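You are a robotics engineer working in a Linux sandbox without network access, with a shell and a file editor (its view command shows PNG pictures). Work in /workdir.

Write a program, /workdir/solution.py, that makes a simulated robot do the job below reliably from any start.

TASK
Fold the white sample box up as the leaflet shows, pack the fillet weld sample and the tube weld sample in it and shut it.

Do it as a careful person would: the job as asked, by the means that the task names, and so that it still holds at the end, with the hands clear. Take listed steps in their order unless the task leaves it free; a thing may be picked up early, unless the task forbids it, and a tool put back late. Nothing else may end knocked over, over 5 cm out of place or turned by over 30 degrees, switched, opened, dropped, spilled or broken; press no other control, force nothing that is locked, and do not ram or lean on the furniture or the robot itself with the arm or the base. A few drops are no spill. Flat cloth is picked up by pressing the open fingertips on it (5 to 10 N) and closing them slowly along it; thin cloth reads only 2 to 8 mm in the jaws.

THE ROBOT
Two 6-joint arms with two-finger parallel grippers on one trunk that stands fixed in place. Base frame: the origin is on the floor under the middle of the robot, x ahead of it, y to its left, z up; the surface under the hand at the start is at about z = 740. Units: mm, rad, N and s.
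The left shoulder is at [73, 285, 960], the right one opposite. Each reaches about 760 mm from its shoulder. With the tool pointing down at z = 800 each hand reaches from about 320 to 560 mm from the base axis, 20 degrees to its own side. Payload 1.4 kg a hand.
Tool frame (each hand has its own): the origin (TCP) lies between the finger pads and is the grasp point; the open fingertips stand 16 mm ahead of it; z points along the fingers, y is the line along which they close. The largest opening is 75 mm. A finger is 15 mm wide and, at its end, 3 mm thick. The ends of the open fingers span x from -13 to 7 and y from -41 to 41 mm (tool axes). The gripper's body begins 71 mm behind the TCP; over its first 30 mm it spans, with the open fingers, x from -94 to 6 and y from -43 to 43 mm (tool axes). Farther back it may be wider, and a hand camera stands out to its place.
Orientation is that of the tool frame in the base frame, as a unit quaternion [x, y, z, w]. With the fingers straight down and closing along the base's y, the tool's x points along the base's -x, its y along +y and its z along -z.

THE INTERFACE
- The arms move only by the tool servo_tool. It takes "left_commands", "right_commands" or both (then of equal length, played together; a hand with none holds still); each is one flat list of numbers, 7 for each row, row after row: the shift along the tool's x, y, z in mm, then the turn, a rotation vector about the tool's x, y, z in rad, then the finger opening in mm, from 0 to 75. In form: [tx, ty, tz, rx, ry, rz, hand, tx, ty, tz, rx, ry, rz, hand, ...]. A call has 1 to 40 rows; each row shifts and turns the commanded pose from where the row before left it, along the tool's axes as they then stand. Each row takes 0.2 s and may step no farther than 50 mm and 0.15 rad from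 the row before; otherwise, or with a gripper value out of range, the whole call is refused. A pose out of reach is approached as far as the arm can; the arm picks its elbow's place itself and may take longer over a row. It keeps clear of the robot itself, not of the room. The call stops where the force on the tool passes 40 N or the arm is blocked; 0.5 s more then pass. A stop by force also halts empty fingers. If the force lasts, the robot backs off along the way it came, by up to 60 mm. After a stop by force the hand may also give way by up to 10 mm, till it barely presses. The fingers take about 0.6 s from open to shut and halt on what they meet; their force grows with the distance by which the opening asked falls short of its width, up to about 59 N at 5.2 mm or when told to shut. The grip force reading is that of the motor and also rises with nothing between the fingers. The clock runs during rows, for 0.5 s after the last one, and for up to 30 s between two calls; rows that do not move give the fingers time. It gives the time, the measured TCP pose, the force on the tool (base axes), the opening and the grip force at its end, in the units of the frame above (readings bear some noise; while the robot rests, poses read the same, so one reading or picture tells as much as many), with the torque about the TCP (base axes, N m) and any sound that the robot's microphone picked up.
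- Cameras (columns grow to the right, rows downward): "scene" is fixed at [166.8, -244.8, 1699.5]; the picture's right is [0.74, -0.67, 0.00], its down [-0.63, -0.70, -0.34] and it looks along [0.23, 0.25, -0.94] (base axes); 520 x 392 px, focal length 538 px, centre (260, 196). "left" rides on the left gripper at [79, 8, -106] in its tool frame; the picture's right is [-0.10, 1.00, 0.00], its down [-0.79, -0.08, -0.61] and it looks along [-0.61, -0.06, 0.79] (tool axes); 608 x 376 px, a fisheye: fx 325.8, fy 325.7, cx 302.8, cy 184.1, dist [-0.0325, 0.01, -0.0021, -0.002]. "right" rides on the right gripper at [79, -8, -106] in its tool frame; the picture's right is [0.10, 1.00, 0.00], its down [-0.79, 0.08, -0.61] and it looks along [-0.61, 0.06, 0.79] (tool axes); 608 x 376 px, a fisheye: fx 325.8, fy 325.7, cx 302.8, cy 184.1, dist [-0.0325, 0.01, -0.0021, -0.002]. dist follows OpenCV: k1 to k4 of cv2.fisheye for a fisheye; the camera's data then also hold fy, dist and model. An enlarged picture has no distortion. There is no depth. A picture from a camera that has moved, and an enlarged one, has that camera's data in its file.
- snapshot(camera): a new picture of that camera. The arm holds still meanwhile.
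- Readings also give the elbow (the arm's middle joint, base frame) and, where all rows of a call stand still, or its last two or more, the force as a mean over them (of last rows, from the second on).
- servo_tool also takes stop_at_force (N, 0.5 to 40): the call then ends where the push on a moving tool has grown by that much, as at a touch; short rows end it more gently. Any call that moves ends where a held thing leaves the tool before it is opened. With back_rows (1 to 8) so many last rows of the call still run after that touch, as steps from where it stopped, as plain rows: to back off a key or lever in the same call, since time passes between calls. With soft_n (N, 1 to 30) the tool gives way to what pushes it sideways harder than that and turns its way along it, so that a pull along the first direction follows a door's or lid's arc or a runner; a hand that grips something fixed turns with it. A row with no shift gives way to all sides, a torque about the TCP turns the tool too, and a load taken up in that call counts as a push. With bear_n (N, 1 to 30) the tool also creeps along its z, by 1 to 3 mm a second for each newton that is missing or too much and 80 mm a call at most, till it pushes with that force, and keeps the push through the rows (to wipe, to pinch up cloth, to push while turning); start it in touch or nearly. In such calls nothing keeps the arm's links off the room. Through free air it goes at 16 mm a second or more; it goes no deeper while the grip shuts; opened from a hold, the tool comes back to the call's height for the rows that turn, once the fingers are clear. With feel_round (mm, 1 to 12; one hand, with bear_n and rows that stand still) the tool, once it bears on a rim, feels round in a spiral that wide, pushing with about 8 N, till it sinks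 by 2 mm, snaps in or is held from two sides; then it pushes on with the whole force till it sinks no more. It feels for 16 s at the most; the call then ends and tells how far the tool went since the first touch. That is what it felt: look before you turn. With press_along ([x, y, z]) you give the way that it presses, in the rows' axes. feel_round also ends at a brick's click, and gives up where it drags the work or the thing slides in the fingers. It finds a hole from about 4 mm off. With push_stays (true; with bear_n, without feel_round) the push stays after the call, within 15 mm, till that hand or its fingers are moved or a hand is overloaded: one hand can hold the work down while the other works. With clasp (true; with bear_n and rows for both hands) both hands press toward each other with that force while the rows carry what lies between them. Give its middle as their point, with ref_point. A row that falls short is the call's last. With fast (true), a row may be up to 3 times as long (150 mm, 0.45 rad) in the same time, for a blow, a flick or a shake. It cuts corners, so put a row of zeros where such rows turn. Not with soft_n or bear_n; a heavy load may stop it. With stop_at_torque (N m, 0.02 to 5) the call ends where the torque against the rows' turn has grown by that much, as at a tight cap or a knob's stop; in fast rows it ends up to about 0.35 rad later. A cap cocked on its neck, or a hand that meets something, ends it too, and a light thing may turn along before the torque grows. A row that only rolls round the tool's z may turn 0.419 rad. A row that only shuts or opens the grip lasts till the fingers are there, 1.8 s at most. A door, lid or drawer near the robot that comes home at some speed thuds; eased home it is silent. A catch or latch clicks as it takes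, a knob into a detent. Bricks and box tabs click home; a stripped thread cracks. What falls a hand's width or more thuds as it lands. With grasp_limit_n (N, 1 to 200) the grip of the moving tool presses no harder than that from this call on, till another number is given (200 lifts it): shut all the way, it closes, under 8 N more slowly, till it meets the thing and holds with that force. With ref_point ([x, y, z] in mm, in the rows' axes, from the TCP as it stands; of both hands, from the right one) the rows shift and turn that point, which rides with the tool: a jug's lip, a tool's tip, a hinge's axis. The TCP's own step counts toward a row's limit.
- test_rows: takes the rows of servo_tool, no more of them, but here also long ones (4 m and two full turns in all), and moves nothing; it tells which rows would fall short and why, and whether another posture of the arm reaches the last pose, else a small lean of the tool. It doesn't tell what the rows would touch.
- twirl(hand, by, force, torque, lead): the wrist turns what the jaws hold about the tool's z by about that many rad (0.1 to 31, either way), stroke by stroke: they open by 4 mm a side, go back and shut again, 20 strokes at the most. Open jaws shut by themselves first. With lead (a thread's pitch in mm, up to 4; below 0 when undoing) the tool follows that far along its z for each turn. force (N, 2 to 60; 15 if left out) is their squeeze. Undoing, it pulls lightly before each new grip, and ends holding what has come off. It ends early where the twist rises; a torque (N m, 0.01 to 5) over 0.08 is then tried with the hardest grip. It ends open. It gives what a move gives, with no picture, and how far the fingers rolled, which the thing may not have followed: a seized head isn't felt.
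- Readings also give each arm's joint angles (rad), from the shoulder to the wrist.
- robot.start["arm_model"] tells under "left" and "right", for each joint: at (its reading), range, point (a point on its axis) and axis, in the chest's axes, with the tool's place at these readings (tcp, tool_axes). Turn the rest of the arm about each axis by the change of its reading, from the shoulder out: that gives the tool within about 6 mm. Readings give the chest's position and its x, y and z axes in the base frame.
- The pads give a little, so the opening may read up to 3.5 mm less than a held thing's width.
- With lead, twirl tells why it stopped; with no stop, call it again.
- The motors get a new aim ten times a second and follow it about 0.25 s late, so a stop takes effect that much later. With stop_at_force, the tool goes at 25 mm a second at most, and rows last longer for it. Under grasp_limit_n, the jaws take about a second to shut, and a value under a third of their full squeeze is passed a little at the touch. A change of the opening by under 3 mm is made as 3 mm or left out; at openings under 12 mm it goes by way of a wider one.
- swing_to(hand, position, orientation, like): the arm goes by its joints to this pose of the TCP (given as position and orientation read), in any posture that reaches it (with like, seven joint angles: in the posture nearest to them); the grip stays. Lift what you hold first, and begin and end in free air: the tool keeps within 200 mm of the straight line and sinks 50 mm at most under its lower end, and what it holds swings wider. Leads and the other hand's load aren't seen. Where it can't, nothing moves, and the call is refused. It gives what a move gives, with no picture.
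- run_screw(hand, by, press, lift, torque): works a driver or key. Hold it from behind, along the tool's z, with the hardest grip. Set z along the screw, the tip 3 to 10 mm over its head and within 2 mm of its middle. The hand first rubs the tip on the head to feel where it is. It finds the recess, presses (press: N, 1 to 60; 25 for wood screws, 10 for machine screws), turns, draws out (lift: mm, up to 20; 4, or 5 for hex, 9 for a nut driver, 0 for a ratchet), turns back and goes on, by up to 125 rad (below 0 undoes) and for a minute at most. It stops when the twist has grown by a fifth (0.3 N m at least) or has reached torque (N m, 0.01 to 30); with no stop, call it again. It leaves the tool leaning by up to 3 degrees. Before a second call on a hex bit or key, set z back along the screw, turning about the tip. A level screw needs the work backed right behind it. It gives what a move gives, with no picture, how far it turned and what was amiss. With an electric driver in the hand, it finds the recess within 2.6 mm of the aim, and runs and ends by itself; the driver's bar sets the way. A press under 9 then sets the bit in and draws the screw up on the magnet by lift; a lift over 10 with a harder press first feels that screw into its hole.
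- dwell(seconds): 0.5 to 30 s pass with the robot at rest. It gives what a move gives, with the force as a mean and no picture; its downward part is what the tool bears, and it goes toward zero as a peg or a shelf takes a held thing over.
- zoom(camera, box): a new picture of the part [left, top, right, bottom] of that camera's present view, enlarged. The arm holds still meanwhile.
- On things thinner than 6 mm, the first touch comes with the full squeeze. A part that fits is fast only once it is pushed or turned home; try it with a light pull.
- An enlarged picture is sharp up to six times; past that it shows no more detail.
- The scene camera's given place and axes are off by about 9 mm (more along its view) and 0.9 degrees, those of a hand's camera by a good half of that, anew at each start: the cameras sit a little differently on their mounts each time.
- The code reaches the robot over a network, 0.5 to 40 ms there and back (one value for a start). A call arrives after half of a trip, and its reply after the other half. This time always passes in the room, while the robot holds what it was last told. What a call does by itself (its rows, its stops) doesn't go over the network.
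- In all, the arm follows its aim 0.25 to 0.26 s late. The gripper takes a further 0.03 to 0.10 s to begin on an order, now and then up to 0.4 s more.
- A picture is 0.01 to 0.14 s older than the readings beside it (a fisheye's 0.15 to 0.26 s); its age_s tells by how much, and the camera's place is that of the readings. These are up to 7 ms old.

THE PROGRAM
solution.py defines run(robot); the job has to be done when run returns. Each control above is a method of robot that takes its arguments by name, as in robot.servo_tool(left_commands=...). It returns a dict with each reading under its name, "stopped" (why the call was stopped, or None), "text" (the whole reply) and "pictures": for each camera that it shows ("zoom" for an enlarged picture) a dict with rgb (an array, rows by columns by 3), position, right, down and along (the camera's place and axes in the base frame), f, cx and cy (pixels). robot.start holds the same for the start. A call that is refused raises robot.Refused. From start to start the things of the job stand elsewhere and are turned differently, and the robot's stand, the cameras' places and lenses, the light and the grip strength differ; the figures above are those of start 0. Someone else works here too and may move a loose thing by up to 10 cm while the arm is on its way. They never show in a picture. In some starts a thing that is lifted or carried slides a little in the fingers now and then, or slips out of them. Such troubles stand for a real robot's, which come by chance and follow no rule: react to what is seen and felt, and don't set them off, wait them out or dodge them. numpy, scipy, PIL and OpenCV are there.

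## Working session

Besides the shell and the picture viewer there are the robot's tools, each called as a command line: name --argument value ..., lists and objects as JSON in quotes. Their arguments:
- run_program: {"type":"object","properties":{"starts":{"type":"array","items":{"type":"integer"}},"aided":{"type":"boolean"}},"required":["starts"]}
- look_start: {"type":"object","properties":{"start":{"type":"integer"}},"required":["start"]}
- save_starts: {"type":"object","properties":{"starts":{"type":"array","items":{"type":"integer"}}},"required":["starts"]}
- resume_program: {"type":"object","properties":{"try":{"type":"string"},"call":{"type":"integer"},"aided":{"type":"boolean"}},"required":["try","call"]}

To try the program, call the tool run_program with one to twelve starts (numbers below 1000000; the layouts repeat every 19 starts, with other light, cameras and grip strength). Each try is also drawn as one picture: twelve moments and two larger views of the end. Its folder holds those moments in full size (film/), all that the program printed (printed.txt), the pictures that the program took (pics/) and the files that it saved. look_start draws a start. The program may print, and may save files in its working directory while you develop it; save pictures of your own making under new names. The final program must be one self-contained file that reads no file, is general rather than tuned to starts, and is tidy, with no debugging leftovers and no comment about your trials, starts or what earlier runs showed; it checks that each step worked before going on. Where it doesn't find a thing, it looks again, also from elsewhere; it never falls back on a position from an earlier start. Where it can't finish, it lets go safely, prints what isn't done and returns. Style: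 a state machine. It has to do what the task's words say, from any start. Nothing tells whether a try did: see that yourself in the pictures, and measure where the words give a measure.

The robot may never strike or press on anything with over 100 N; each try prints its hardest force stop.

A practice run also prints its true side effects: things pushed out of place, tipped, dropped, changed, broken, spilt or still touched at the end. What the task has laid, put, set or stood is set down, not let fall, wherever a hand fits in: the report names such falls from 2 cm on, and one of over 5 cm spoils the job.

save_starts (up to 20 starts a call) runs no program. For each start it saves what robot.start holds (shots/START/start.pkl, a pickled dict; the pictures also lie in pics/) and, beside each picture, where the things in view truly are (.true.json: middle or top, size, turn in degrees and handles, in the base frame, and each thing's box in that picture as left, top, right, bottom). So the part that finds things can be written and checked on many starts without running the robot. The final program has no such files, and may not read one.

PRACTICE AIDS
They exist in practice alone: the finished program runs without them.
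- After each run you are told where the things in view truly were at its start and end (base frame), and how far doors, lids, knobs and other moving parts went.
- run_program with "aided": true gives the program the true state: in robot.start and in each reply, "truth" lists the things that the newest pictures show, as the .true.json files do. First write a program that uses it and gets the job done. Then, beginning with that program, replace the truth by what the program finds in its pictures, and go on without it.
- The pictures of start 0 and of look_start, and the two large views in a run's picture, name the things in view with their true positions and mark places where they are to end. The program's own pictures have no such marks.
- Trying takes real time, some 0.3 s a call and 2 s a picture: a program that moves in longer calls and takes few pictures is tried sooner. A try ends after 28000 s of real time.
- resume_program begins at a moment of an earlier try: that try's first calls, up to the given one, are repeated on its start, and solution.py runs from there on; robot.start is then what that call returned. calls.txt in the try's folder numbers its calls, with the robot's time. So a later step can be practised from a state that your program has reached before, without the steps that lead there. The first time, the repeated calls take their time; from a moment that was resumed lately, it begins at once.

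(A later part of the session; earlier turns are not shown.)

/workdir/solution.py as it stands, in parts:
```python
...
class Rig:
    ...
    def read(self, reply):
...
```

```bash
cd /workdir && cat src/a_base.py src/b_rig.py
```

```text
import collections
import contextlib
import copy
import itertools
import math
import re
import numpy as np
import cv2
from scipy import ndimage
from scipy.spatial.transform import Rotation

LENGTHWISE, CROSSWISE, UP = np.eye(3)


def unit(v):
    v = np.asarray(v, float)
    return v / np.linalg.norm(v)


def dot(a, b):
    return np.sum(a * b, -1)


def cross(a, b):
    a, b = np.asarray(a, float), np.asarray(b, float)
    return a[..., [1, 2, 0]] * b[..., [2, 0, 1]] - a[..., [2, 0, 1]] * b[..., [1, 2, 0]]


def level(azimuth):
    return np.stack([np.cos(azimuth), np.sin(azimuth), 0.0 * azimuth], -1)


def tipped(out, angle):
    """Straight up, tipped toward out by an angle."""
    angle = np.asarray(angle)[..., None]
    return out * np.sin(angle) + UP * np.cos(angle)


def rot(vec):
    return cv2.Rodrigues(np.asarray(vec, float))[0]


def about(axis, degrees):
    return rot(np.asarray(axis, float) * math.radians(degrees))


def rotvec(R):
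    return Rotation.from_matrix(R).as_rotvec()


def pose(R=None, p=(0, 0, 0)):
    T = np.eye(4)
    if R is not None:
        T[:3, :3] = R
    T[:3, 3] = p
    return T


def inv(T):
    return pose(T[:3, :3].T, -T[:3, :3].T @ T[:3, 3])


def apply(T, P):
    return np.asarray(P, float) @ T[:3, :3].T + T[:3, 3]


def aim(along, closing):
    """Tool orientation with the fingers along one direction, closing along the other."""
    z = unit(along)
    y = unit(np.asarray(closing, float) - z * np.dot(closing, z))
    return np.column_stack([cross(y, z), y, z])


def blend(A, B, s):
    turn = rotvec(A[:3, :3].T @ B[:3, :3])
    return pose(A[:3, :3] @ rot(s * turn), A[:3, 3] + s * (B[:3, 3] - A[:3, 3]))


def wrap(a):
    return (a + math.pi) % (2 * math.pi) - math.pi


SIDE = {'left': 1.0, 'right': -1.0}
JOINT_LOW = np.array([-2.583, -1.536, 0.035, -1.536, 0.035, -2.059])
JOINT_HIGH = np.array([3.019, 2.059, 3.054, 1.536, 3.107, 2.059])
ROOT = np.array([60.0, 300.0, 960.0])
SHOULDER, UPPER_ARM, FOREARM, FOREARM_BEND, WRIST, HAND, CRANK = 20.0, 264.0, 252.25, 0.2402, 74.0, 166.35, 44.1


def joints_for(hand, T):
    """The six joint angles for tool poses, and how many mm of stretch the arm has left."""
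    s, x, z = SIDE[hand], T[..., :3, 0], T[..., :3, 2]
    knuckle = T[..., :3, 3] - HAND * z - CRANK * x - ROOT * [1, s, 1]
    azimuth = np.arctan2(knuckle[..., 1], knuckle[..., 0])
    out, across = level(azimuth), level(azimuth + math.pi / 2)
    pitch = np.arctan2(dot(z, out), z[..., 2]) % (2 * math.pi)
    r = dot(knuckle, out) - SHOULDER - WRIST * np.sin(pitch)
    h = knuckle[..., 2] - WRIST * np.cos(pitch)
    d = np.hypot(r, h)
    bend = np.arccos(np.clip((d * d - UPPER_ARM ** 2 - FOREARM ** 2) / (2 * UPPER_ARM * FOREARM), -1, 1))
    shoulder = np.arctan2(r, h) - np.arctan2(FOREARM * np.sin(bend), UPPER_ARM + FOREARM * np.cos(bend))
    elbow = bend + FOREARM_BEND
    ahead = tipped(out, pitch + math.pi / 2)
    roll = np.arctan2(dot(x, cross(z, ahead)), dot(x, ahead))
    yaw = math.pi / 2 + s * np.arcsin(np.clip(dot(z, across), -1, 1))
    return np.stack([-s * azimuth, shoulder, elbow, pitch - shoulder - elbow, yaw, -s * roll], -1), UPPER_ARM + FOREARM - d


def arm_at(hand, q):
    """For joint angles: the tool's pose, points on the six joint axes, and their directions."""
    s = SIDE[hand]
    out, across = level(-s * q[..., 0]), level(math.pi / 2 - s * q[..., 0])
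    root = ROOT * [1, s, 1] + 0 * out
    shoulder = root + SHOULDER * out
    elbow = shoulder + UPPER_ARM * tipped(out, q[..., 1])
    wrist = elbow + FOREARM * tipped(out, q[..., 1] + q[..., 2] - FOREARM_BEND)
    pitch = q[..., 1:4].sum(-1)
    link, ahead = tipped(out, pitch), tipped(out, pitch + math.pi / 2)
    knuckle = wrist + WRIST * link
    z = link * np.sin(q[..., 4:5]) - s * across * np.cos(q[..., 4:5])
    x = ahead * np.cos(q[..., 5:]) - s * cross(z, ahead) * np.sin(q[..., 5:])
    T = np.zeros(q.shape[:-1] + (4, 4))
    T[..., :3, :] = np.stack([x, cross(z, x), z, knuckle + HAND * z + CRANK * x], -1)
    T[..., 3, 3] = 1
    return (T, np.stack([root, shoulder, elbow, wrist, knuckle, knuckle], -2),
            np.stack([-s * UP + 0 * out, across, across, across, -s * ahead, -s * z], -2))


def joint_axes(hand, T):
    return arm_at(hand, joints_for(hand, T)[0])[1:]


HANDS = ('left', 'right')
# How far each joint comes to rest behind its command, going down and going up.
LAG_LOW = np.radians([-0.22, -0.75, -0.75, -0.15, -0.25, -0.45])
LAG_HIGH = np.radians([0.22, 0.75, 0.30, 0.45, 0.25, 0.45])
LAG_GAIN = 4.0
STIFFNESS = np.array([80.0, 80.0, 80.0, 10.0, 10.0, 10.0]) * 1000  # N mm / rad
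MOST_OFFSET = 108.0  # A command much farther than this from the hand counts as blocked.
TIP = np.array([-1.5, 0.0, 16.5])
NO_PUSH = np.zeros(3)


class Trouble(Exception):
    """A step cannot be done as planned."""


class NoRoom(Trouble):
    """The arms cannot get at a step as things lie."""


class NoWay(Trouble):
    """A hand cannot get to a pose through free air."""


class Way:
    """A stop on a hand's way: tool pose, finger opening, the force to put on the world, mm a row to get there,
    and the point of the tool that pushes."""

    def __init__(self, T, opening=None, push=NO_PUSH, pace=30.0, point=TIP):
        self.T, self.opening, self.push, self.pace, self.point = T, opening, np.asarray(push, float), pace, point

    def higher(self, height):
        return Way(pose(p=height * UP) @ self.T, self.opening, self.push, self.pace, self.point)


def turned_about(point, vec):
    R = rot(vec)
    return pose(R, point - R @ point)


def tip_jacobian(hand, q, point=TIP):
    T, points, axes = arm_at(hand, q)
    tip = dot(T[..., :3, :3], point[..., None, :]) + T[..., :3, 3]
    return cross(axes, tip[..., None, :] - points)


def loaded(hand, q, push, point=TIP):
    """The joint command that makes a point of the tool push with a force while the joints stand at q."""
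    return q + dot(tip_jacobian(hand, q, point), push[..., None, :]) / STIFFNESS


def spare_turn(q):
    """How far the joints are from their ends, in half degrees, which weigh like mm of clearance."""
    return 2 * np.degrees(np.minimum(q - JOINT_LOW, JOINT_HIGH - q)).min(-1)


def spare_reach(hand, T):
    q, stretch = joints_for(hand, T)
    return np.minimum(2 * stretch, spare_turn(q))


class Rig:
    """The two arms, driven by absolute poses in terms of their readings, with the joints' friction led."""

    def __init__(self, robot):
        self.robot = robot
        self.at, self.force, self.torque, self.width, self.squeeze, self.joints = {}, {}, {}, {}, {}, {}
        self.read(robot.start)
        self.goal = {h: self.at[h].copy() for h in HANDS}
        self.cmd = {h: self.at[h].copy() for h in HANDS}
        self.lead = {h: np.zeros(6) for h in HANDS}
        self.trim = {h: np.zeros(6) for h in HANDS}
        self.push = {h: NO_PUSH for h in HANDS}
        self.opening = {h: float(self.width[h]) for h in HANDS}
        self.clicks = 0

    def read(self, reply):
        self.reply = reply
        for h in HANDS:
            if h + '_position' in reply:
                self.at[h] = pose(Rotation.from_quat(reply[h + '_orientation']).as_matrix(), reply[h + '_position'])
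                self.force[h] = np.array(reply[h + '_force'], float)
                self.torque[h] = np.array(reply[h + '_torque'], float)
                self.width[h] = reply[h + '_width']
                self.squeeze[h] = reply[h + '_gripper_force']
                self.joints[h] = np.delete(reply[h + '_joint angles'], 2)

    def row(self, hand, way):
        q = joints_for(hand, way.T)[0]
        change = wrap(q - joints_for(hand, self.goal[hand])[0])
        self.lead[hand] = np.clip(self.lead[hand] + LAG_GAIN * change, LAG_LOW, LAG_HIGH)
        self.trim[hand] = self.trim[hand] * math.exp(-np.abs(change).max() / 0.5)
        bent = loaded(hand, q, way.push, way.point) - q
        bent *= MOST_OFFSET / max(MOST_OFFSET, np.linalg.norm(arm_at(hand, q + bent)[0][:3, 3] - way.T[:3, 3]))
        step = inv(self.cmd[hand]) @ arm_at(hand, q + bent + self.lead[hand] + self.trim[hand])[0]
        shift, turn = step[:3, 3], rotvec(step[:3, :3])
        shift = shift * min(1.0, 49.5 / max(np.linalg.norm(shift), 1e-9))
        turn = turn * min(1.0, 0.149 / max(np.linalg.norm(turn), 1e-9))
        self.cmd[hand] = self.cmd[hand] @ pose(rot(turn), shift)
        self.goal[hand], self.opening[hand], self.push[hand] = way.T.copy(), way.opening, way.push
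        return [float(v) for v in (*shift, *turn, min(75.0, max(0.0, way.opening)))]

    def play(self, tracks, rest=1, **options):
        """Plays rows given as {hand: [Way, ...]}; returns why it stopped, or None."""
        for h, track in tracks.items():
            if min(spare_reach(h, way.T) for way in track) < 2:
                raise Trouble(f'the {h} hand cannot reach')
        first, count, halts = 0, max(len(t) for t in tracks.values()) + rest, 0
        while first < count:
            span = range(first, min(first + 40, count))
            commands = {h + '_commands': [v for i in span for v in self.row(h, track[min(i, len(track) - 1)])]
                        for h, track in tracks.items()}
            self.read(self.robot.servo_tool(**commands, **options))
            self.clicks += sum(line.count('click') for line in self.reply['text'].splitlines() if 'heard' in line)
            stop, short = self.reply['stopped'], [h for h in tracks if f'{h} hand out of reach' in self.reply['text']]
            for h in HANDS if stop else short:
                self.lose_track(h)
            row = re.search(r'row (\d+).*left the tool', stop or '')
            if row and halts < 3:  # Card that springs off the fingers is no reason to stop.
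                first, halts = first + max(int(row[1]) - 2, 0), halts + 1
            elif stop or short:
                return stop or 'out of reach'
            else:
                first = span.stop
        return None

    def could_play(self, tracks):
        """Asks the robot whether these rows are clear of its own body and within its reach; nothing moves."""
        trial, commands = copy.copy(self), {}
        vars(trial).update({name: dict(value) for name, value in vars(self).items() if isinstance(value, dict)})
        for h, track in tracks.items():
            last, rows, stride = self.cmd[h], [], math.ceil(len(track) / 40)
            for left, way in zip(range(len(track) - 1, -1, -1), track):
                opening = trial.row(h, way)[-1]
                if left % stride == 0:
                    step, last = inv(last) @ trial.cmd[h], trial.cmd[h]
                    rows += [float(v) for v in (*step[:3, 3], *rotvec(step[:3, :3]), opening)]
            commands[h + '_commands'] = rows
        try:
            return 'would fall short' not in self.robot.test_rows(**commands)['text']
        except self.robot.Refused:
            return False

    def lose_track(self, hand):
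        """The robot has put its own command in place of ours: start again from the readings."""
        self.goal[hand], self.push[hand], self.trim[hand] = self.at[hand].copy(), NO_PUSH, np.zeros(6)
        self.cmd[hand] = arm_at(hand, joints_for(hand, self.at[hand])[0] + self.lead[hand])[0]

    def track(self, hand, ways):
        """Rows from the last goal through these stops."""
        rows = []
        last = Way(self.goal[hand], self.opening[hand], self.push[hand])
        for way in ways:
            opening = last.opening if way.opening is None else way.opening
            shift = np.linalg.norm(way.T[:3, 3] - last.T[:3, 3]) + abs(opening - last.opening) / 2
            angle = np.linalg.norm(rotvec(last.T[:3, :3].T @ way.T[:3, :3]))
            n = math.ceil(max(1, shift / way.pace, angle / 0.12, np.linalg.norm(way.push - last.push) / 2.5))
            rows += [Way(blend(last.T, way.T, s), last.opening + s * (opening - last.opening), last.push + s * (way.push - last.push),
                         point=way.point) for s in np.arange(1, n + 1) / n]
            last = rows[-1]
        return rows

    def move(self, hand, *ways, rest=1, **options):
        return self.play({hand: self.track(hand, ways)}, rest, **options)

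    def felt(self, hand):
        """The force that the fingertips put on the world, from how far the joints are held off their command."""
        q = joints_for(hand, self.at[hand])[0]
        off = wrap(joints_for(hand, self.cmd[hand])[0] - q) - self.lead[hand]
        doubt = (LAG_HIGH - LAG_LOW) / 2
        return np.linalg.lstsq(tip_jacobian(hand, q) / (STIFFNESS * doubt)[:, None], off / doubt, rcond=None)[0]

    def miss(self, hand):
        return self.goal[hand][:3, 3] - self.at[hand][:3, 3]

    def settle(self, hand, within=1.0, tries=3):
        """In free air, takes out what friction has left between the goal and the readings."""
        for _ in range(tries):
            goal, miss = self.goal[hand], np.linalg.norm(self.miss(hand))
            if miss > 6 or np.linalg.norm(rotvec(goal[:3, :3].T @ self.at[hand][:3, :3])) > 0.03:
                self.lose_track(hand)
                self.move(hand, Way(goal))
                continue
            if miss < within:
                break
            error = wrap(joints_for(hand, self.goal[hand])[0] - joints_for(hand, self.at[hand])[0])
            lead = np.clip(self.lead[hand] + LAG_GAIN * error, LAG_LOW, LAG_HIGH)
            self.trim[hand] = self.trim[hand] + 0.8 * error * (np.abs(lead - self.lead[hand]) < np.abs(error))
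            self.lead[hand] = lead
            self.move(hand, Way(self.goal[hand]))

    def snap(self, camera):
        self.reply = self.robot.snapshot(camera=camera)
        return self.reply['pictures'][camera]

    def zoom(self, camera, box):
        self.reply = self.robot.zoom(camera=camera, box=[int(v) for v in box])
        return self.reply['pictures']['zoom']
```

```bash
cd /workdir && cat src/g_crew.py
```

```text
OTHER = {'left': 'right', 'right': 'left'}
STANDBY = {h: pose(aim(-UP, [0, 1, 0]), [290, 330 * SIDE[h], 950]) for h in HANDS}
LOOKOUTS = {h: [pose(about(CROSSWISE, -tilt) @ aim(-UP, CROSSWISE), (x, y * SIDE[h], z))
                for x, y, z, tilt in ((290, 330, 990, 0), (320, 130, 990, 0), (400, 260, 1060, 22))] for h in HANDS}
VIEW_DISTANCE = 125.0
HOLD_FORCE, DRAG_FORCE, TABLE_GRIP = 23.0, 8.0, 0.42
GUIDE_GAIN = np.array([0.12, 0.12, 0.35])  # N / mm
EASY, DRAG_COST = 20.0, 5.0
BETWEEN_ARMS = np.array([380.0, 0.0])
PLACES = np.array([(x, y, math.radians(yaw)) for x in range(300, 501, 25) for y in range(-175, 246, 35) for yaw in range(-60, 61, 15)])
STEPS = np.array([(x, y, math.radians(yaw)) for x in range(-60, 61, 15) for y in range(-60, 61, 20) for yaw in (-8, 0, 8)])
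DRAG_SPOTS = [(0, 0, 0), (30, 40, 0.5), (-30, 40, 0.5), (30, -40, 0.5), (-30, -40, 0.5)]
ROLL = ['front', 'top', 'inner', 'front ear+', 'front ear-']
FINGER_END = np.array([(x, y, z) for z, back, thick in ((16, -13, 3.2), (-8, -24, 9), (-24, -39, 16)) for x in (back, 7) for y in (0, thick)], float)


def finger_at(place, R, opening=0.0, finger=0):
    """The tool pose that puts the end of one finger's pad (finger 1 or -1, or 0 for between them) at a place."""
    return pose(R, place - R @ (TIP + [0, finger * opening / 2, -0.5]))


def against(place, normal, R, opening, finger, gap=0.0):
    """The tool pose at which a finger (0: both, shut), its end as high as a place, stands a gap off a steep plane there."""
    T = finger_at(place, R, opening, finger)
    hull = np.vstack([(FINGER_END + [0, opening / 2, 0]) * [1, s, 1] for s in ((finger,) if finger else (1, -1))])
    away = normal * [1, 1, 0] / (1 - normal[2] ** 2)
    return pose(p=away * (gap - dot(apply(T, hull) - place, normal).min())) @ T


def holding_turns():
    """Orientations for a shut hand that presses down, and what each costs."""
    turns, costs = [], []
    for lean in (0, 18, 32, 45):
        for toward in np.arange(0, 360, 30) if lean else (0,):
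            for roll in np.radians(np.arange(0, 360, 30)):
                turns.append(about(level(math.radians(toward)), lean) @ aim(-UP, level(roll)))
                costs.append((lean / 22) ** 2)
    return np.array(turns), np.array(costs)


HOLD_TURNS, HOLD_COSTS = holding_turns()


def hovering(T, height, along=0.4):
    """A pose drawn back till it is this much higher: straight up (along = 0), along its fingers (1) or in between."""
    back = (1 - along) * UP - along * T[..., :3, 2]
    T = T.copy()
    T[..., :3, 3] += back * height / back[..., 2:]
    return T


def hover(opening):
    """How high over a hold a hand comes and goes, and how far along its fingers."""
    return (50, 1.0) if opening else (70, 0.0)


def raised(hand, T, height):
    """A pose lifted to a height over the table, and drawn toward the arm's root as far as its reach demands."""
    T = pose(p=(0, 0, max(0, TABLE + height - T[2, 3]))) @ T
    home = unit((ROOT * [1, SIDE[hand], 1] - T[:3, 3]) * [1, 1, 0])
    for _ in range(4):
        T = pose(p=home * max(0, 20 - joints_for(hand, T)[1])) @ T
    return T


def remoteness(places, place):
    """How far the box's ends move between places, roughly."""
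    return np.linalg.norm((places - place) * [1, 1, 170], axis=-1)


def detours(hand, start, goal):
    """Poses to pass through between two others, the plainest first."""
    yield []
    pairs = [[raised(hand, T, height) for T in (start, goal)] for height in (130, 190, 260)]
    yield from pairs
    yield from ([a, STANDBY[hand], b] for a, b in pairs)
    ends = joints_for(hand, np.array([start, goal, STANDBY[hand]]))[0]
    dice = np.random.default_rng(0)
    for k in range(60):
        q = dice.dirichlet([1, 1, 0.7]) @ ends + dice.normal(0, [0.2, 0.15, 0.15, 0.25, 0.25, 0.5])
        middle = raised(hand, arm_at(hand, np.clip(q, JOINT_LOW + 0.3, JOINT_HIGH - 0.3))[0], 110)
        yield [pairs[0][0]] * (k % 2) + [middle] + [pairs[0][1]] * (k // 2 % 2)


def joint_path(hand, stops):
    """Tool poses, a row apart, on the way by the joints from stop to stop."""
    q = []
    for a, b in zip(stops, stops[1:]):
        T = arm_at(hand, np.linspace(a, b, 9))[0]
        shift = np.linalg.norm(np.diff(T[:, :3, 3], axis=0), axis=1).max()
        turn = np.linalg.norm(rotvec(np.swapaxes(T[:-1, :3, :3], 1, 2) @ T[1:, :3, :3]), axis=1).max()
        q += list(np.linspace(a, b, 1 + math.ceil(8 * max(shift / 36, turn / 0.12, 1e-3)))[1:])
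    return arm_at(hand, np.array(q))[0]


class Stroke:
    """One way of doing a move: a hand, a cost, and its phases, lists of stops in the box frame from above the work to clear of it."""

    def __init__(self, hand, cost, *phases):
        self.hand, self.cost, self.phases = hand, cost, phases
        self.ways = [way for phase in phases for way in phase]
        self.style = (hand, *np.round(self.ways[0].T[:3, :3].ravel(), 1))

    def twist(self, pivots):
        """The most that the stroke twists the box about each of these points (N mm)."""
        tips, pushes = np.array([apply(way.T, way.point) for way in self.ways]), np.array([way.push for way in self.ways])
        return np.abs(cross(tips - pivots[:, None], pushes)[..., 2]).max(1)


class Holds:
    """Tool poses in the box frame at which a hand could hold the box, with their costs.

    The hand comes with its fingers this far open, shuts them and pushes; the panels that it touches are no obstacles.
    It must also have room when it is shifted by any of its later moves."""

    def __init__(self, T, cost, push, opening=0.0, touched=()):
        self.T, self.cost, self.push, self.opening, self.touched = np.array(T), np.array(cost), push, opening, list(touched)
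        self.later = []


def pressing(spots, push=-HOLD_FORCE * UP, height=CARD + 1, turns=slice(None)):
    """Shut fingertips on the card at one of these spots (x, y, cost)."""
    T = [pose(R, (x, y, height) - R @ TIP) for x, y, _ in spots for R in HOLD_TURNS[turns]]
    return Holds(T, [spot[2] + cost for spot in spots for cost in HOLD_COSTS[turns]], push, 0.0, ROLL * (height > 20))


def pinching(angles, walls, alongs, force):
    """The fingers on both faces of one of these standing walls, at one of these places along it."""
    frames, T, costs = panel_poses(angles), [], []
    for wall, finger, along, (slant, cost) in itertools.product(walls, (1, -1), alongs, both_ways((14, 0.5), (28, 1.5), (42, 3.5))):
        point, axis = (np.array([*v, 0.0]) for v in PANELS[wall][1:3])
        out = cross(UP, axis)
        place = point + 38 * out + along * np.abs(axis) + 3.3 * (wall == 'front') * UP
        T.append(frames[wall] @ finger_at(place, about(UP, slant) @ aim(-out, finger * UP)))
        costs.append(cost + abs(along - alongs[0]) / 60)
    return Holds(T, costs, -force * UP, 44.0, list(walls) + ROLL * ('front' in walls))


class Job:
    """Strokes that would each do a move, the ways to hold the box meanwhile, the panels touched and the angles passed."""

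    def __init__(self, strokes, holds, worked, sweep=()):
        self.strokes, self.holds, self.worked, self.sweep = strokes, holds, worked, sweep
        self.margin, self.refused = 0.0, []
        work = np.mean([stroke.ways[len(stroke.ways) // 2].T[:2, 3] for stroke in strokes], 0)
        self.place = np.array([*(BETWEEN_ARMS - (work + holds.T[:, :2, 3].mean(0)) / 2), 0.0])


class Hold:
    """A hand that holds the box down; T is its true pose in the box frame, anchor its readings there."""

    def __init__(self, hand, T, push, opening):
        self.hand, self.T, self.push, self.opening, self.anchor = hand, T, push, opening, None

    def over(self, height=None):
        usual, along = hover(self.opening)
        return hovering(self.T, height or usual, along)


class Crew:
    """Both hands at work on the box: one holds it down while the other makes strokes."""

    def __init__(self, world):
        self.world, self.rig = world, world.rig
        self.hold, self.worker, self.worked, self.made = None, 'right', [], collections.Counter()

    def poses(self, hand, ways):
        B = self.world.box
        return Poses(self.world, hand, B @ np.array([w.T for w in ways]), np.array([w.opening for w in ways], float),
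                     np.array([w.push for w in ways]) @ B[:3, :3].T, np.array([w.point for w in ways]))

    def readings(self, hand, ways):
        B = self.world.box
        return [Way(self.world.reading_for(hand, B @ w.T), w.opening, B[:3, :3] @ w.push, w.pace, w.point) for w in ways]

    def card(self, but=(), **changes):
        """Points on the standing panels and on what is packed."""
        world = self.world
        return apply(world.box, np.vstack([card_points({**world.angles, **changes}, but)] + [thing.points() for thing in world.packed]))

    def price(self, job, stroke):
        """A stroke's cost; one that was made before gives way to others."""
        return stroke.cost + 5 * self.made[job.worked[0], stroke.style]

    def free_holds(self, hand, holds, card):
        """The holds that are free of everything but the other hand: box poses, Poses, costs."""
        T, cost = holds.T, holds.cost + 6
        if self.hold and self.hold.hand == hand and np.array_equal(self.hold.push, holds.push):
            cost = cost - 6 * (np.abs(T - self.hold.T).max((1, 2)) < 1e-6)
        poses = Poses(self.world, hand, self.world.box @ T, holds.opening / 2, self.world.box[:3, :3] @ holds.push)
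        poses.room = np.minimum.reduce([poses.room, self.world.table.depth(poses.T[:, :3, :3] @ TIP + poses.T[:, :3, 3]) - 25,
                                        3 * arm_room(self.world, hand, hovering(poses.T, *hover(holds.opening)))])
        keep = np.argsort(cost + tightness(poses.room))[:min(700, np.sum(poses.room > 0))]
        poses = poses.pick(keep)
        poses.room = np.minimum.reduce([poses.room, poses.gap_to(card, 4), poses.gap_to(self.world.clutter)])
        for shift in holds.later:
            poses.room = np.minimum(poses.room, Poses(self.world, hand, self.world.box @ pose(p=shift) @ T[keep], 0.0, NO_PUSH).room + 4)
        free = poses.room > 0
        return T[keep][free], poses.pick(free), cost[keep][free]

    def choose(self, job):
        """The cost of the roomiest stroke for a job, the stroke, and a hold to go with it."""
        card = self.card(job.worked)
        ranked = []
        for stroke in job.strokes:
            poses = self.poses(stroke.hand, stroke.ways)
            room = poses.room.min()
            if room > 0:
                room = min(room, poses.gap_to(card, 8).min(), poses.gap_to(self.world.clutter).min())
            if room > 0:
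                ranked.append((self.price(job, stroke) + tightness(room, job.margin), stroke, poses))
        best, holds = (np.inf, None, None), {}
        for own, stroke, poses in sorted(ranked, key=lambda entry: entry[0])[:14]:
            if own >= best[0]:
                break
            hand = OTHER[stroke.hand]
            if hand not in holds:
                swept = np.vstack([self.card(job.holds.touched, **angles) for angles in [{}, *job.sweep]])
                swept = swept[np.unique(swept.round(), axis=0, return_index=True)[1]]
                holds[hand] = self.free_holds(hand, job.holds, swept)
            T, held, cost = holds[hand]
            if len(T):
                total = own + cost + (stroke.twist(T[:, :3, 3]) / 220) ** 2 + tightness(np.minimum(held.room, held.gap_from(poses)), job.margin)
                for style, refused in job.refused:
                    total += (4 + 12 * (style == stroke.style)) * np.exp(-np.linalg.norm((T - refused) * [60, 60, 60, 1], axis=(1, 2)) / 80)
                if total.min() < best[0]:
                    best = (total.min(), stroke, Hold(hand, T[total.argmin()], job.holds.push, job.holds.opening))
        return best

    def better_place(self, job, to_beat):
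        """The place (x, y, turn) for the box that makes most room for a job, or None if none beats a cost."""
        world, home = self.world, self.world.belief.x[BOX].copy()
        if self.standing_walls():
            places = np.vstack([PLACES, home + STEPS])
        else:
            places = np.vstack([PLACES[PLACES[:, 2] == 0] + [0, 0, home[2]], home + STEPS[STEPS[:, 2] == 0]])
        effort = DRAG_COST + remoteness(places, home) / 40 + world.slide_cost(places)
        places, effort = places[np.isfinite(effort)], effort[np.isfinite(effort)]
        boxes, own = np.array([box_pose(place) for place in places]).reshape(-1, 1, 4, 4), np.full(len(places), np.inf)
        for stroke in job.strokes:
            T = boxes @ np.array([w.T for w in stroke.ways[::3]])
            own = np.minimum(own, self.price(job, stroke) + tightness(arm_room(world, stroke.hand, T.reshape(-1, 4, 4)).reshape(T.shape[:2]).min(1)))
        hope = own + effort + remoteness(places, job.place) / 15
        best, tried = (to_beat, None), np.array([home])
        for k in np.argsort(hope):
            if len(tried) > (12 if best[0] < 35 else 30):
                break
            if own[k] + effort[k] + 6 < best[0] and remoteness(tried, places[k]).min() > 35:
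                tried = np.vstack([tried, places[k]])
                world.belief.x[BOX] = places[k]
                best = min(best, (self.choose(job)[0] + effort[k], places[k]), key=lambda entry: entry[0])
        world.belief.x[BOX] = home
        return best[1]

    def standing_walls(self):
        return [name for name in ('side+', 'side-', 'front') if self.world.angles[name] > 70]

    def shunt(self, place):
        """Slides and turns the box over the table by a standing wall."""
        world, home, best = self.world, self.world.belief.x[BOX].copy(), (np.inf, None)
        self.release()
        boxes = np.array([box_pose(x) for x in np.linspace(home, place, 2 + int(remoteness(place, home) / 25))])
        for hand, wall in itertools.product(HANDS, self.standing_walls()):
            holds = pinching(world.angles, [wall], (0, 30, -30), 1.0)
            card = self.card(holds.touched)
            for T, cost in zip(holds.T, holds.cost):
                hold = Hold(hand, T, holds.push, holds.opening)
                poses = Poses(world, hand, np.concatenate([boxes @ T, boxes[[0, -1]] @ hold.over()]), hold.opening, NO_PUSH)
                room = poses.room.min()
                if room > 0:
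                    room = min(room, poses.pick([0]).gap_to(card, 8)[0], poses.gap_to(world.clutter).min())
                best = min(best, (cost + tightness(room), hold), key=lambda entry: entry[0])
        hold = best[1]
        if hold is None:
            if remoteness(place, home) < 50:
                raise Trouble('no hand can move the box')
            return self.shunt((home + place) / 2)
        if not self.take_hold(hold):
            return
        hand = hold.hand
        held = inv(world.tool(hand)) @ world.box
        self.rig.move(hand, *[Way(world.reading_for(hand, B @ inv(held)), 0.0, -UP, 14) for B in boxes[1:]], rest=2)
< truncated lines 285-295 >
...0]
        self.release()
        for hand in HANDS:
            T, poses, cost = self.free_holds(hand, pressing(DRAG_SPOTS, -DRAG_FORCE * UP), self.card())
            for part in (0.5, 1.0):
                later = Poses(world, hand, pose(p=part * shift) @ poses.T, 0.0, -DRAG_FORCE * UP + TABLE_GRIP * DRAG_FORCE * unit(shift))
                poses.room = np.minimum.reduce([poses.room, later.room, later.gap_to(world.clutter)])
            total = cost + tightness(poses.room)
            if len(T) and total.min() < best[0]:
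                best = (total.min(), Hold(hand, T[total.argmin()], -DRAG_FORCE * UP, 0.0))
        hold = best[1]
        if hold is None:
            if np.linalg.norm(shift) < 50:
                raise Trouble('no hand can slide the box')
            return self.drag(place - shift / 2)
        if not self.take_hold(hold):
            return
        hand, start = hold.hand, world.tool(hold.hand)[:3, 3]
        way = world.reading_for(hand, pose(p=shift) @ world.tool(hand))
        pull = DRAG_FORCE * (TABLE_GRIP * unit(shift) - UP)
        self.rig.move(hand, Way(hold.anchor, 0.0, pull), Way(way, 0.0, pull, 12), rest=2)
        lack = np.clip(self.rig.miss(hand) @ unit(shift), 0, 30)
        self.rig.move(hand, Way(way, 0.0, pull + 0.12 * lack * unit(shift)), rest=3)
        hold.anchor = self.rig.at[hand].copy()
        world.belief.x[:2] += (world.tool(hand)[:3, 3] - start)[:2]
        world.nudged(8.0, 5.0)
        self.let_go()
        self.inspect(hand)

    def release(self):
        if self.hold:
            self.withdraw(OTHER[self.hold.hand])
            self.let_go()

    def standing(self, hand):
        return Poses(self.world, hand, self.world.tool(hand, self.rig.goal[hand])[None], self.rig.opening[hand], self.rig.push[hand])

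    def route(self, hand, goal, opening, escape=False):
        """The roomiest of a few ways through free air to a true pose: how much room it lacks, and its rows.

        An escape pays no heed to the card round the hand."""
        start, other = self.world.tool(hand, self.rig.goal[hand]), self.standing(OTHER[hand])
        card, foot, tight, asked = self.card()[:0 if escape else None], foot_error(hand, self.world.belief.x), [], 0
        for via in itertools.islice(detours(hand, start, goal), 3 * escape, None):
            stops, stretch = joints_for(hand, inv(foot) @ np.array([start] + via + [goal]))
            if stretch[1:].min() < 0:
                continue
            path = foot @ joint_path(hand, stops)
            poses = Poses(self.world, hand, path, np.maximum(opening, self.rig.opening[hand] * (np.arange(len(path)) < 5)), NO_PUSH)
            room = np.minimum.reduce([poses.room, poses.gap_to(card), poses.gap_to(self.world.clutter), poses.gap_from(other) + 6,
                                      poses.true[:, :, 2].min(1) - TABLE])
            lack = (np.minimum(min(room[0], room[-1]) - 1, 18) - room).max()
            rows = [Way(T, opening) for T in arm_at(hand, poses.q)[0]]
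            leaving = np.logical_and.accumulate(room <= 0)
            if np.any(room <= leaving * max(room[0] - 3, -15)):
                continue
            if lack > 0 or leaving[0]:
                tight.append((max(lack, 0) - room[leaving].sum(), rows))
            elif (asked := asked + 1) < 10 and self.rig.could_play({hand: rows}):
                return 0.0, rows
        tight.sort(key=lambda entry: entry[0])
        return next((entry for entry in tight[:6] if self.rig.could_play({hand: entry[1]})), (np.inf, None))

    def travel(self, hand, goal, opening):
        lack, rows = self.route(hand, goal, opening)
        if lack > 0 and not self.hold and goal is not STANDBY[hand]:
            self.withdraw(OTHER[hand])
            lack, rows = self.route(hand, goal, opening)
        if rows is None and goal is STANDBY[hand]:
            rows = self.route(hand, goal, opening, escape=True)[1]
        if rows is None:
            raise NoWay(f'no free way for the {hand} hand')
        self.follow(hand, rows)

    def follow(self, hand, rows):
        stop = self.rig.play({hand: rows}, rest=2)
        if stop:
            raise Trouble(f'the {hand} hand was stopped on its way: {stop}')

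    def withdraw(self, hand):
        if np.linalg.norm(self.world.tool(hand)[:3, 3] - STANDBY[hand][:3, 3]) > 25:
            self.travel(hand, STANDBY[hand], self.rig.opening[hand])

    def vantage(self, hand, target, creases, eyes):
        """The pose that shows a point and these creases best, from another place than any of these; None if there is none."""
        world = self.world
        T = np.array([pose(R, target - VIEW_DISTANCE * R[:, 2]) for R in HOLD_TURNS])
        poses = Poses(world, hand, T, self.rig.opening[hand], NO_PUSH)
        cost = HOLD_COSTS / 2 + np.abs(poses.q - self.rig.joints[hand]).max(1) + tightness(poses.room)
        poses, cost = poses.pick(np.argsort(cost)[:200]), np.sort(cost)[:200]
        cost += tightness(np.minimum.reduce([poses.gap_to(self.card()), poses.gap_to(world.clutter), poses.gap_from(self.standing(OTHER[hand]))]))
        lenses, tried, best = poses.T[:, :3, :3] @ LENS + poses.T[:, :3, 3], [], (np.inf, None)
        for k in np.argsort(cost)[:np.isfinite(cost).sum()]:
            if len(tried) < 24 and all(np.linalg.norm(lenses[k] - eye) > gap for group, gap in ((eyes, 80), (tried, 45)) for eye in group):
                tried.append(lenses[k])
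                best = min(best, (cost[k] - 4 * world.clarity(hand, poses.T[k], creases), poses.T[k]), key=lambda entry: entry[0])
        return best[1]

    def looks(self, hand, target=None, here=True):
        """Looks from where a hand is, then from one side after another, at a point or else at what is unclear of the box.

        Yields whether the box showed."""
        world, eyes = self.world, []
        if here:
            eyes.append(apply(world.tool(hand), LENS))
            yield world.look(hand)
        for _ in range(3):
            creases, frames = world.unclear, panel_poses(world.angles)
            middle = np.mean([apply(frames[name], PANEL_POINTS[name]).mean(0) for name in creases or ['base']], 0)
            T = self.vantage(hand, apply(world.box, middle) if target is None else target, creases, eyes)
            if T is None:
                return
            eyes.append(apply(T, LENS))
            rows = self.route(hand, T, self.rig.opening[hand])[1]
            if rows:
                self.follow(hand, rows)
                yield world.look(hand)

    def inspect(self, hand):
        """Looks at the box till its place and its creases are clear, with the other hand too if need be."""
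        world, shown = self.world, False
        for here in (True, False):
            if not here:
                self.release()
                self.withdraw(hand)
                hand = OTHER[hand]
            for fits in self.looks(hand, here=here):
                shown |= fits
                if shown and not world.unclear:
                    return
        if not shown:
            world.found = False
            raise Trouble('the box is not where it was')
        for crease in world.unclear:
            world.expect(crease, world.angles[crease], 2.4)

    def approach(self, hand, T, opening):
        """Brings a hand to a pose in the box frame; False if the box turns out not to be as it was thought to be."""
        world, hold = self.world, self.hold
        before = world.belief.x[:17].copy()
        self.travel(hand, world.box @ T, opening)
        there = self.rig.goal[hand]
        self.inspect(hand)
        if remoteness(world.belief.x[BOX], before[BOX]) > 25 or np.abs(world.belief.x[ANGLES] - before[ANGLES]).max() > 12 or self.hold is not hold:
            return False
        if self.rig.goal[hand] is not there:
            self.travel(hand, world.box @ T, opening)
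        return True

    def take_hold(self, hold):
        """False if the box has moved meanwhile."""
        hand, world, rig = hold.hand, self.world, self.rig
        self.withdraw(OTHER[hand])
        if not self.approach(hand, hold.over(), hold.opening):
            return False
        if hold.opening:
            self.perform(hand, [Way(hold.T, hold.opening, pace=12), Way(hold.T, 0.0, pace=6)], rest=3)
        else:
            self.perform(hand, [Way(hold.over(8), 0.0, pace=20), Way(hold.T, 0.0, -3 * UP, 4)])
        hold.anchor, self.hold = rig.at[hand].copy(), hold
        rig.move(hand, Way(hold.anchor, 0.0, world.box[:3, :3] @ hold.push))
        world.nudged(2.0, 0.8)
        return True

    def let_go(self):
        if self.hold:
            hold, self.hold = self.hold, None
            self.rig.move(hold.hand, Way(hold.anchor, 0.0), Way(hold.anchor, hold.opening, pace=6), *self.readings(
                hold.hand, [Way(hold.over(8), pace=4), Way(hold.over(), pace=20)]))
            self.world.nudged(2.0, 0.8)

    def back_off(self):
        """After a mishap: lifts the free hand clear of the box, then the one that holds it."""
        world, rig, hold = self.world, self.rig, self.hold
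        self.hold = None
        if hold and spare_reach(hold.hand, rig.at[hold.hand]) >= 2:
            rig.play({hold.hand: [Way(rig.at[hold.hand], 0.0, -10 * UP)] * 3})
        for hand in sorted(HANDS, key=lambda h: bool(hold) and h == hold.hand):
            T, opening = world.tool(hand), max(rig.width[hand], 24.0 * (rig.width[hand] > 1.5))
            rise = min(TABLE + 120 - T[2, 3], 90.0)
            for along in (0.4, 1.0, 0.0) if rise > 0 else ():
                rows = rig.track(hand, [Way(rig.at[hand], opening, pace=8), Way(world.reading_for(hand, hovering(T, rise, along)), pace=10)])
                if min(spare_reach(hand, row.T) for row in rows) >= 2 and rig.could_play({hand: rows}) and not rig.play({hand: rows}):
                    break
            rows = self.route(hand, STANDBY[hand], opening)[1] if hold and hand != hold.hand else None
            if rows:
                rig.play({hand: rows})
        world.nudged(10.0, 4.0)
        for crease in self.worked:
            world.bent(crease, 20.0)
        self.worked = []

    def retire(self):
        """Lets go of the box and takes both hands away from it."""
        for _ in range(3):
            try:
                self.release()
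                for hand in HANDS:
                    self.withdraw(hand)
                return
            except Trouble:
                self.back_off()

    def arrange(self, job):
        """Chooses a stroke, and has the box placed and held for it; None if the box has moved meanwhile."""
        cost, stroke, hold = self.choose(job)
        for _ in range(4):
            place = self.better_place(job, cost) if cost > EASY else None
            if place is None:
                break
            self.shunt(place) if self.standing_walls() else self.drag(place)
            cost, stroke, hold = self.choose(job)
        if stroke is None:
            raise NoRoom(f'no room to work on the {job.worked[0]}')
        kept = self.hold and hold.hand == self.hold.hand and np.array_equal(hold.T, self.hold.T)
        if kept and np.linalg.norm(self.lack(hold.hand, hold)[:2]) < 14:
            return stroke
        self.release()
        return stroke if self.take_hold(hold) else None

    def prepare(self, job):
        """Brings a hand to the first stop of a stroke that the robot itself finds clear."""
        self.worked = []
        for _ in range(5):
            with contextlib.suppress(NoWay):
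                stroke = self.arrange(job)
                if not stroke or not self.approach(stroke.hand, stroke.ways[0].T, stroke.ways[0].opening):
                    continue
                rows = self.rig.track(stroke.hand, self.readings(stroke.hand, stroke.ways))
                if min(spare_reach(stroke.hand, row.T) for row in rows) > 3 and self.rig.could_play(self.with_hold(stroke.hand, rows)):
                    self.worker, self.worked = stroke.hand, job.worked
                    self.made[job.worked[0], stroke.style] += 1
                    self.world.nudged(4.0, 1.5)
                    return stroke
                job.refused.append((stroke.style, self.hold.T))
            job.margin += 7
        raise Trouble(f'the arms have no room at the {job.worked[0]}')

    def with_hold(self, hand, rows):
        """A hand's rows together with those in which the holding hand leans against its push."""
        if not self.hold or self.hold.hand == hand:
            return {hand: rows}
        push = self.world.box[:3, :3] @ self.hold.push
        return {hand: rows, self.hold.hand: [Way(self.hold.anchor, 0.0, push - 0.7 * row.push * [1, 1, 0]) for row in rows]}

    def perform(self, hand, ways, **options):
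        """Plays stops given in the box frame."""
        stop = ways and self.rig.play(self.with_hold(hand, self.rig.track(hand, self.readings(hand, ways))), **options)
        if stop and stop != 'out of reach':
            raise Trouble(f'the {hand} hand was stopped at its work: {stop}')

    def together(self, ways):
        """Brings both hands to their stops at the same time."""
        stop = self.rig.play({hand: self.rig.track(hand, self.readings(hand, [way])) for hand, way in ways.items()})
        if stop:
            raise Trouble(f'the hands were stopped at their work: {stop}')

    def lack(self, hand, way):
        """How far the fingertips are from a stop, in the box frame."""
        return apply(way.T, TIP) - apply(inv(self.world.box) @ self.world.tool(hand), TIP)

    def creep(self, hand, way, within=2.5):
        """Slides the fingertips over the table to a stop by force alone: a command far ahead of them would dig them in."""
        heading = unit(way.push * [1, 1, 0])
        for extra in np.arange(0, 3, 0.6):
            short = max(0.0, self.lack(hand, way) @ heading - 1.5)
            self.perform(hand, [Way(pose(p=-short * heading) @ way.T, way.opening, way.push + extra * (heading + 0.3 * UP), way.pace)])
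            if self.lack(hand, way) @ heading < within:
                return True
        return False

    def press(self, hand, ways):
        """Dwells at stops of growing force till the fingertips are as low as they should be."""
        for way in ways:
            self.perform(hand, [way], rest=3)
            if self.lack(hand, way)[2] > -1:
                break

    def guide(self, hand, ways, within=6.0, most=5.0):
        """Plays stops one by one, pushing harder toward each till the fingertips are there; returns what the last one lacks."""
        extra = lack = np.zeros(3)
        for way in ways:
            for _ in range(3):
                self.perform(hand, [Way(way.T, way.opening, way.push + extra, way.pace, way.point)])
                lack = self.lack(hand, way)
                extra = np.clip(extra + lack * GUIDE_GAIN, -most, most)
                if np.linalg.norm(lack) < within:
                    break
        return lack
```

```bash
cd /workdir && cat src/[a-y]_*.py > solution.py && python3 -c "import ast;ast.parse(open('solution.py').read())" && wc solution.py && cat src/dev.py exp19.py
```

```text
  2600  16528 131035 solution.py


import pickle, time as _time
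_f = open('log.txt', 'w')
np.set_printoptions(precision=1, suppress=True, linewidth=200)
X, Y = np.eye(3)[:2]
EARS = BACK_EARS + FRONT_EARS
def log(*a):
    print(*a, file=_f, flush=True)
def truth(reply):
    return {t['name'].replace('white sample box ', ''): t for t in reply.get('truth', [])}
TN={'side+':'right side','side-':'left side','back ear+':'right back ear','back ear-':'left back ear','front ear+':'right front ear','front ear-':'left front ear','front':'front wall','top':'wall top','inner':'inner wall','back':'back wall','lid':'lid','wing+':'right lid wing','wing-':'left lid wing','flap':'lid flap'}
SHORT={'side+':'S+','side-':'S-','back ear+':'be+','back ear-':'be-','front ear+':'fe+','front ear-':'fe-','front':'F','top':'T','inner':'I','back':'B','lid':'L','wing+':'w+','wing-':'w-','flap':'fl'}
def true_angles(reply):
    th = truth(reply)
    return {k: th[v]['now'] for k, v in TN.items() if v in th}
_last = {}
def angles(reply, full=False):
    b = truth(reply).get('white sample box', {}); A = true_angles(reply)
    if b: A['box'] = (*b['centre'], b['yaw'], b['tilt'])
    out = ' '.join('%s=%s' % (SHORT.get(k, k), '%.0f' % v if k != 'box' else ','.join('%d' % u for u in v)) for k, v in A.items()
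                   if (v != _last.get(k) if k == 'box' else abs(v - (0 if full else _last.get(k, 0))) > 0.9))
    for k, v in A.items():
        if k == 'box' or abs(v - _last.get(k, 0)) > 0.9: _last[k] = v
    return out
def state_of(w):
    d = {k: v for k, v in w.__dict__.items() if k not in ('rig', 'views', 'belief', 'table', 'loose', 'packed')}
    d.update(belief=dict(w.belief.__dict__), table=dict(w.table.__dict__), loose=[(KINDS.index(s.kind), s.T, s.score) for s in w.loose], packed=[(KINDS.index(s.kind), s.T) for s in w.packed])
    return copy.deepcopy(d)
def set_state(w, d):
    d = copy.deepcopy(d); w.belief.__dict__.update(d.pop('belief')); w.table.__dict__.update(d.pop('table', {}))
    for k in ('loose', 'packed'): d[k] = [Sample(KINDS[i], *T) for i, *T in d[k]]
    d.pop('fixed', 0); w.__dict__.update(d)
def errors(w, reply):
    b = truth(reply).get('white sample box')
    e = {k: w.angles[k] - v for k, v in true_angles(reply).items()}
    return ('err %s' % (w.belief.x[:3] * [1, 1, 57.3] - [*b['centre'][:2], b['yaw']]).round().astype(int) if b else 'box %s' % (w.belief.x[:3] * [1, 1, 57.3]).round()) + ''.join(
        ' %s%+.0f' % (SHORT[k], v) for k, v in e.items() if abs(v) > 2.5 and w.doubt(k) < 2.5) + ''.join(' %s?' % SHORT[k] for k in w.unclear)
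_look = World.look
def _l(w, name):
    rig = w.rig; before = state_of(w); before.pop('table'); snap = rig.snap; got = []
    rig.snap = lambda n: got.append(snap(n)) or got[0]
    t = _time.process_time()
    try: ok = _look(w, name)
    finally: del rig.snap
    pickle.dump(dict(cam=name, pic=got[0], at=dict(rig.at), width=dict(rig.width), truth=truth(rig.reply), state=before), open('d%03d_%s.pkl' % (rig.robot.n, name), 'wb'))
    log('  look', rig.robot.n, name[0], ('%.2f/%d' % (w.belief.share, w.belief.seen.sum()) if ok else 'FAIL'), errors(w, rig.reply), '%.0fs' % (_time.process_time() - t) * (_time.process_time() - t > 3))
    return ok
World.look = _l
_spot = World.spot
def _sp(w, name, survey=False):
    found = _spot(w, name, survey); th = {n: t for n, t in truth(w.rig.reply).items() if 'weld sample' in n}; out = ''
    for s in found:
        n = min(th, key=lambda n: np.linalg.norm(th[n]['centre'][:2] - s.T[:2, 3]), default=None)
        out += ' %s/%s %s %.0f' % (s.kind.name[:3], n[:3], (s.T[:2, 3] - th[n]['centre'][:2]).round().astype(int), (math.degrees(math.atan2(s.T[1, 0], s.T[0, 0])) - th[n]['yaw'] + 90) % 180 - 90) if n else ' %s %s' % (s.kind.name[:3], s.T[:2, 3].round())
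    if found: log('  look   spot', out, '| loose', len(w.loose))
    return found
World.spot = _sp
def zoom_at(w, P, half=45):
    c = w.rig.scene_data
    d = np.asarray(P) - c['position']; u = c['cx'] + c['f'] * (d @ c['right']) / (d @ c['along']); v = c['cy'] + c['f'] * (d @ c['down']) / (d @ c['along'])
    half = half * c['f'] / np.linalg.norm(d)
    u = np.clip(u, half, 520 - half); v = np.clip(v, half * .75, 392 - half * .75)
    return w.rig.zoom('scene', [u - half, v - half * .75, u + half, v + half * .75])
def shot(w, P=(0, 0, 30), half=170):
    zoom_at(w, apply(w.box, P), half)
def sync(w):
    for k, v in true_angles(w.rig.reply).items(): w.expect(k, v, 1.0)
class Rec:
    def __init__(self, robot, n=0):
        self.r, self.n, self.start, self.Refused, self.t = robot, n, robot.start, robot.Refused, 0
    def __getattr__(self, name):
        f = getattr(self.r, name)
        def call(**k):
            out = f(**k); self.n += 1; self.t = out.get('time_s', self.t)
            odd = [l for l in out['text'].split('\n') if not l.startswith(('time_s', 'left_', 'right_', 'chest', 'left joints allow', 'right joints allow', 'truth', 'picture', 'stops so far', 'head pan')) and l.strip()]
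            if name not in ('snapshot', 'zoom', 'test_rows') and (out.get('stopped') or odd): log('   !! call', self.n, name, out.get('stopped'), '::', ' | '.join(odd)[:300])
            if name == 'test_rows' and 'would fall short' in out['text']: log('   ?? call', self.n, ' | '.join(l for l in out['text'].split('\n') if 'short' in l)[:260])
            return out
        return call
def key_of(state):
    return (state[0].__name__,) + tuple(getattr(t, 'name', None) or t.crease for t in state[1:])
def ckpt(task, name=None):
    c, w, rig = task.crew, task.world, task.rig
    d = dict(n=rig.robot.n, rig={k: v for k, v in rig.__dict__.items() if k not in ('robot', 'reply')}, hold=c.hold and vars(c.hold), crew=(c.worker, c.worked), made=c.made, w=state_of(w),
             views={n: (dict(vars(v.cam)), v.read) for n, v in w.views.items()}, task={k: v for k, v in vars(task).items() if k not in ('crew', 'world', 'rig', 'tries', 'put_off')}, tries={key_of(k): v for k, v in task.tries.items()})
    pickle.dump(d, open('ck_%s.pkl' % (name or rig.robot.n), 'wb'))
def restore(robot, path):
    """path: 'run_start/call', e.g. '070_start3/120'"""
    import glob
    run, name = path.split('/')
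    d = pickle.load(open(glob.glob('/workdir/runs/%s*/ck_%s.pkl' % (run, name))[0], 'rb'))
    rig = Rig.__new__(Rig); rig.__dict__.update(d['rig']); rig.robot = Rec(robot, d['n']); rig.reply = robot.start
    w = World(rig); set_state(w, d['w']); c = Crew(w); c.worker, c.worked = d['crew']; c.made.update(d.get('made', {})); task = Task(c); vars(task).update(d['task'])
    for n, (cam, read) in d['views'].items():
        k = Camera.__new__(Camera); vars(k).update(cam); w.views[n] = View(n, k, read)
    things = {getattr(t, 'name', None) or t.crease: t for t in EARS + SIDES + WINGS + [FRONT, TUCK]}
    for k, v in d['tries'].items():
        if hasattr(task, k[0]): task.tries[(getattr(task, k[0]),) + tuple(things[n] for n in k[1:])] = v
    if d['hold']: c.hold = Hold(None, None, -23.0 * UP, 0.0); c.hold.__dict__.update(d['hold'])
    return task, c, w, rig
def begin(robot):
    rig = Rig(Rec(robot)); rig.scene_data = {k: v for k, v in robot.start['pictures']['scene'].items() if k != 'rgb'}; w = World(rig); c = Crew(w)
    return Task(c), c, w, rig
def tip(w, h, tag='', finger=0):
    rig = w.rig; R = w.box[:3, :3]
    log(tag, h[0], 'tip', apply(inv(w.box) @ w.tool(h), TIP + [0, finger * rig.width[h] / 2, -.5]), 'w %.0f' % rig.width[h], 'miss', (rig.miss(h) @ R).round().astype(int), 'felt', (rig.felt(h) @ R).round().astype(int), '|', angles(rig.reply))
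def tell(c, s):
    T = s.ways[2].T; h = c.hold
    return '%s z%s x%s ' % (s.hand[0], (T[:3, 2] * 10).round().astype(int), (T[:3, 0] * 10).round().astype(int)) + ('hold %s z%s' % (apply(h.T, TIP)[:2].round().astype(int), (h.T[:3, 2] * 10).round().astype(int)) if h else '')
def guard(f):
    def run(robot):
        try: f(robot)
        except Exception:
            import traceback; log(traceback.format_exc()[-700:])
    return run
def wrap_method(cls, name, before=None, after=None):
    f = getattr(cls, name)
    def g(self, *a, **k):
        if before: before(self, *a)
        r = f(self, *a, **k)
        if after: after(self, r, *a)
        return r
    setattr(cls, name, g)
VERBOSE, LOUD = [False], set()
wrap_method(Crew, 'drag', lambda c, p: log(' DRAG', p * [1, 1, 57.3]), lambda c, r, p: log('  ->', angles(c.rig.reply)))
wrap_method(Crew, 'shunt', lambda c, p: log(' SHUNT', p * [1, 1, 57.3]), lambda c, r, p: log('  ->', angles(c.rig.reply)))
wrap_method(Crew, 'perform', None, lambda c, r, h, ways: VERBOSE[0] and tip(c.world, h, '   .'))
wrap_method(Crew, 'together', None, lambda c, r, ways: VERBOSE[0] and [tip(c.world, h, '   &') for h in ways])
_prepare = Crew.prepare
def _pr(self, job):
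    v, VERBOSE[0] = VERBOSE[0], False
    s = _prepare(self, job); log(' job', self.rig.robot.n, tell(self, s), 'margin %d' % job.margin * (job.margin > 0)); VERBOSE[0] = v
    return s
Crew.prepare = _pr
def _step(self, action, *things):
    name = action.__name__
    if name != 'inspect':
        ckpt(self); log('STATE', self.rig.robot.n, 't%d cpu%d' % (self.rig.robot.t, _time.process_time()), *key_of((action, *things)))
    VERBOSE[0] = name in LOUD or 'all' in LOUD
    try: action(*things)
    except Trouble as t:
        log(' TROUBLE', self.rig.robot.n, t); raise
    finally: VERBOSE[0] = False
    if name == 'inspect':
        w = self.world
        log('  =', angles(self.rig.reply) if 'truth' in self.rig.reply else '', '| est', ' '.join('%s=%.0f' % (SHORT[k], v) for k, v in w.angles.items() if abs(v - _est.get(k, 0)) > 2)); _est.update(w.angles)
_est = {}
Task.step = _step

def pad(c, h, way):
    return '%s' % (-c.lack(h, way)).round().astype(int)
_take_round = take_round
def take_round(crew, hand, rise, up, press, back):
    a = angles(crew.rig.reply); crew.guide(hand, rise); b = angles(crew.rig.reply); l = pad(crew, hand, rise[-1]) if rise else ''
    crew.perform(hand, up); n = crew.rig.robot.n; crew.press(hand, press)
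    log('   under:', a, '| rise', l, b, '| top', pad(crew, hand, up[-1]) if up else '', 'presses %d' % (crew.rig.robot.n - n) * bool(press), angles(crew.rig.reply)); crew.perform(hand, back)

def stepwise(c, cam='scene'):
    """play every stop on its own and log it"""
    perform = Crew.perform
    def one(self, h, ways, **k):
        if not VERBOSE[0]: return perform(self, h, ways, **k)
        for way in ways:
            VERBOSE[0] = False; perform(self, h, [way], **k); VERBOSE[0] = True
            log('   .', h[0], apply(inv(self.world.box) @ self.world.tool(h), TIP).round().astype(int), 'off', pad(self, h, way), 'push', way.push.round(), angles(self.rig.reply))
    Crew.perform = one
    prepare = Crew.prepare
    def pr(self, job):
        s = prepare(self, job); self.rig.snap(cam); log('   sees', angles(self.rig.reply, True)); return s
    Crew.prepare = pr


def run(robot):
    LOUD.add('shut_lid')
    task, c, w, rig = begin(robot)
    why = task.run()
    ckpt(task, 'end')
    c.retire()
    log('END t%d cpu%d' % (rig.robot.t, _time.process_time()), why, angles(rig.reply, True))
```

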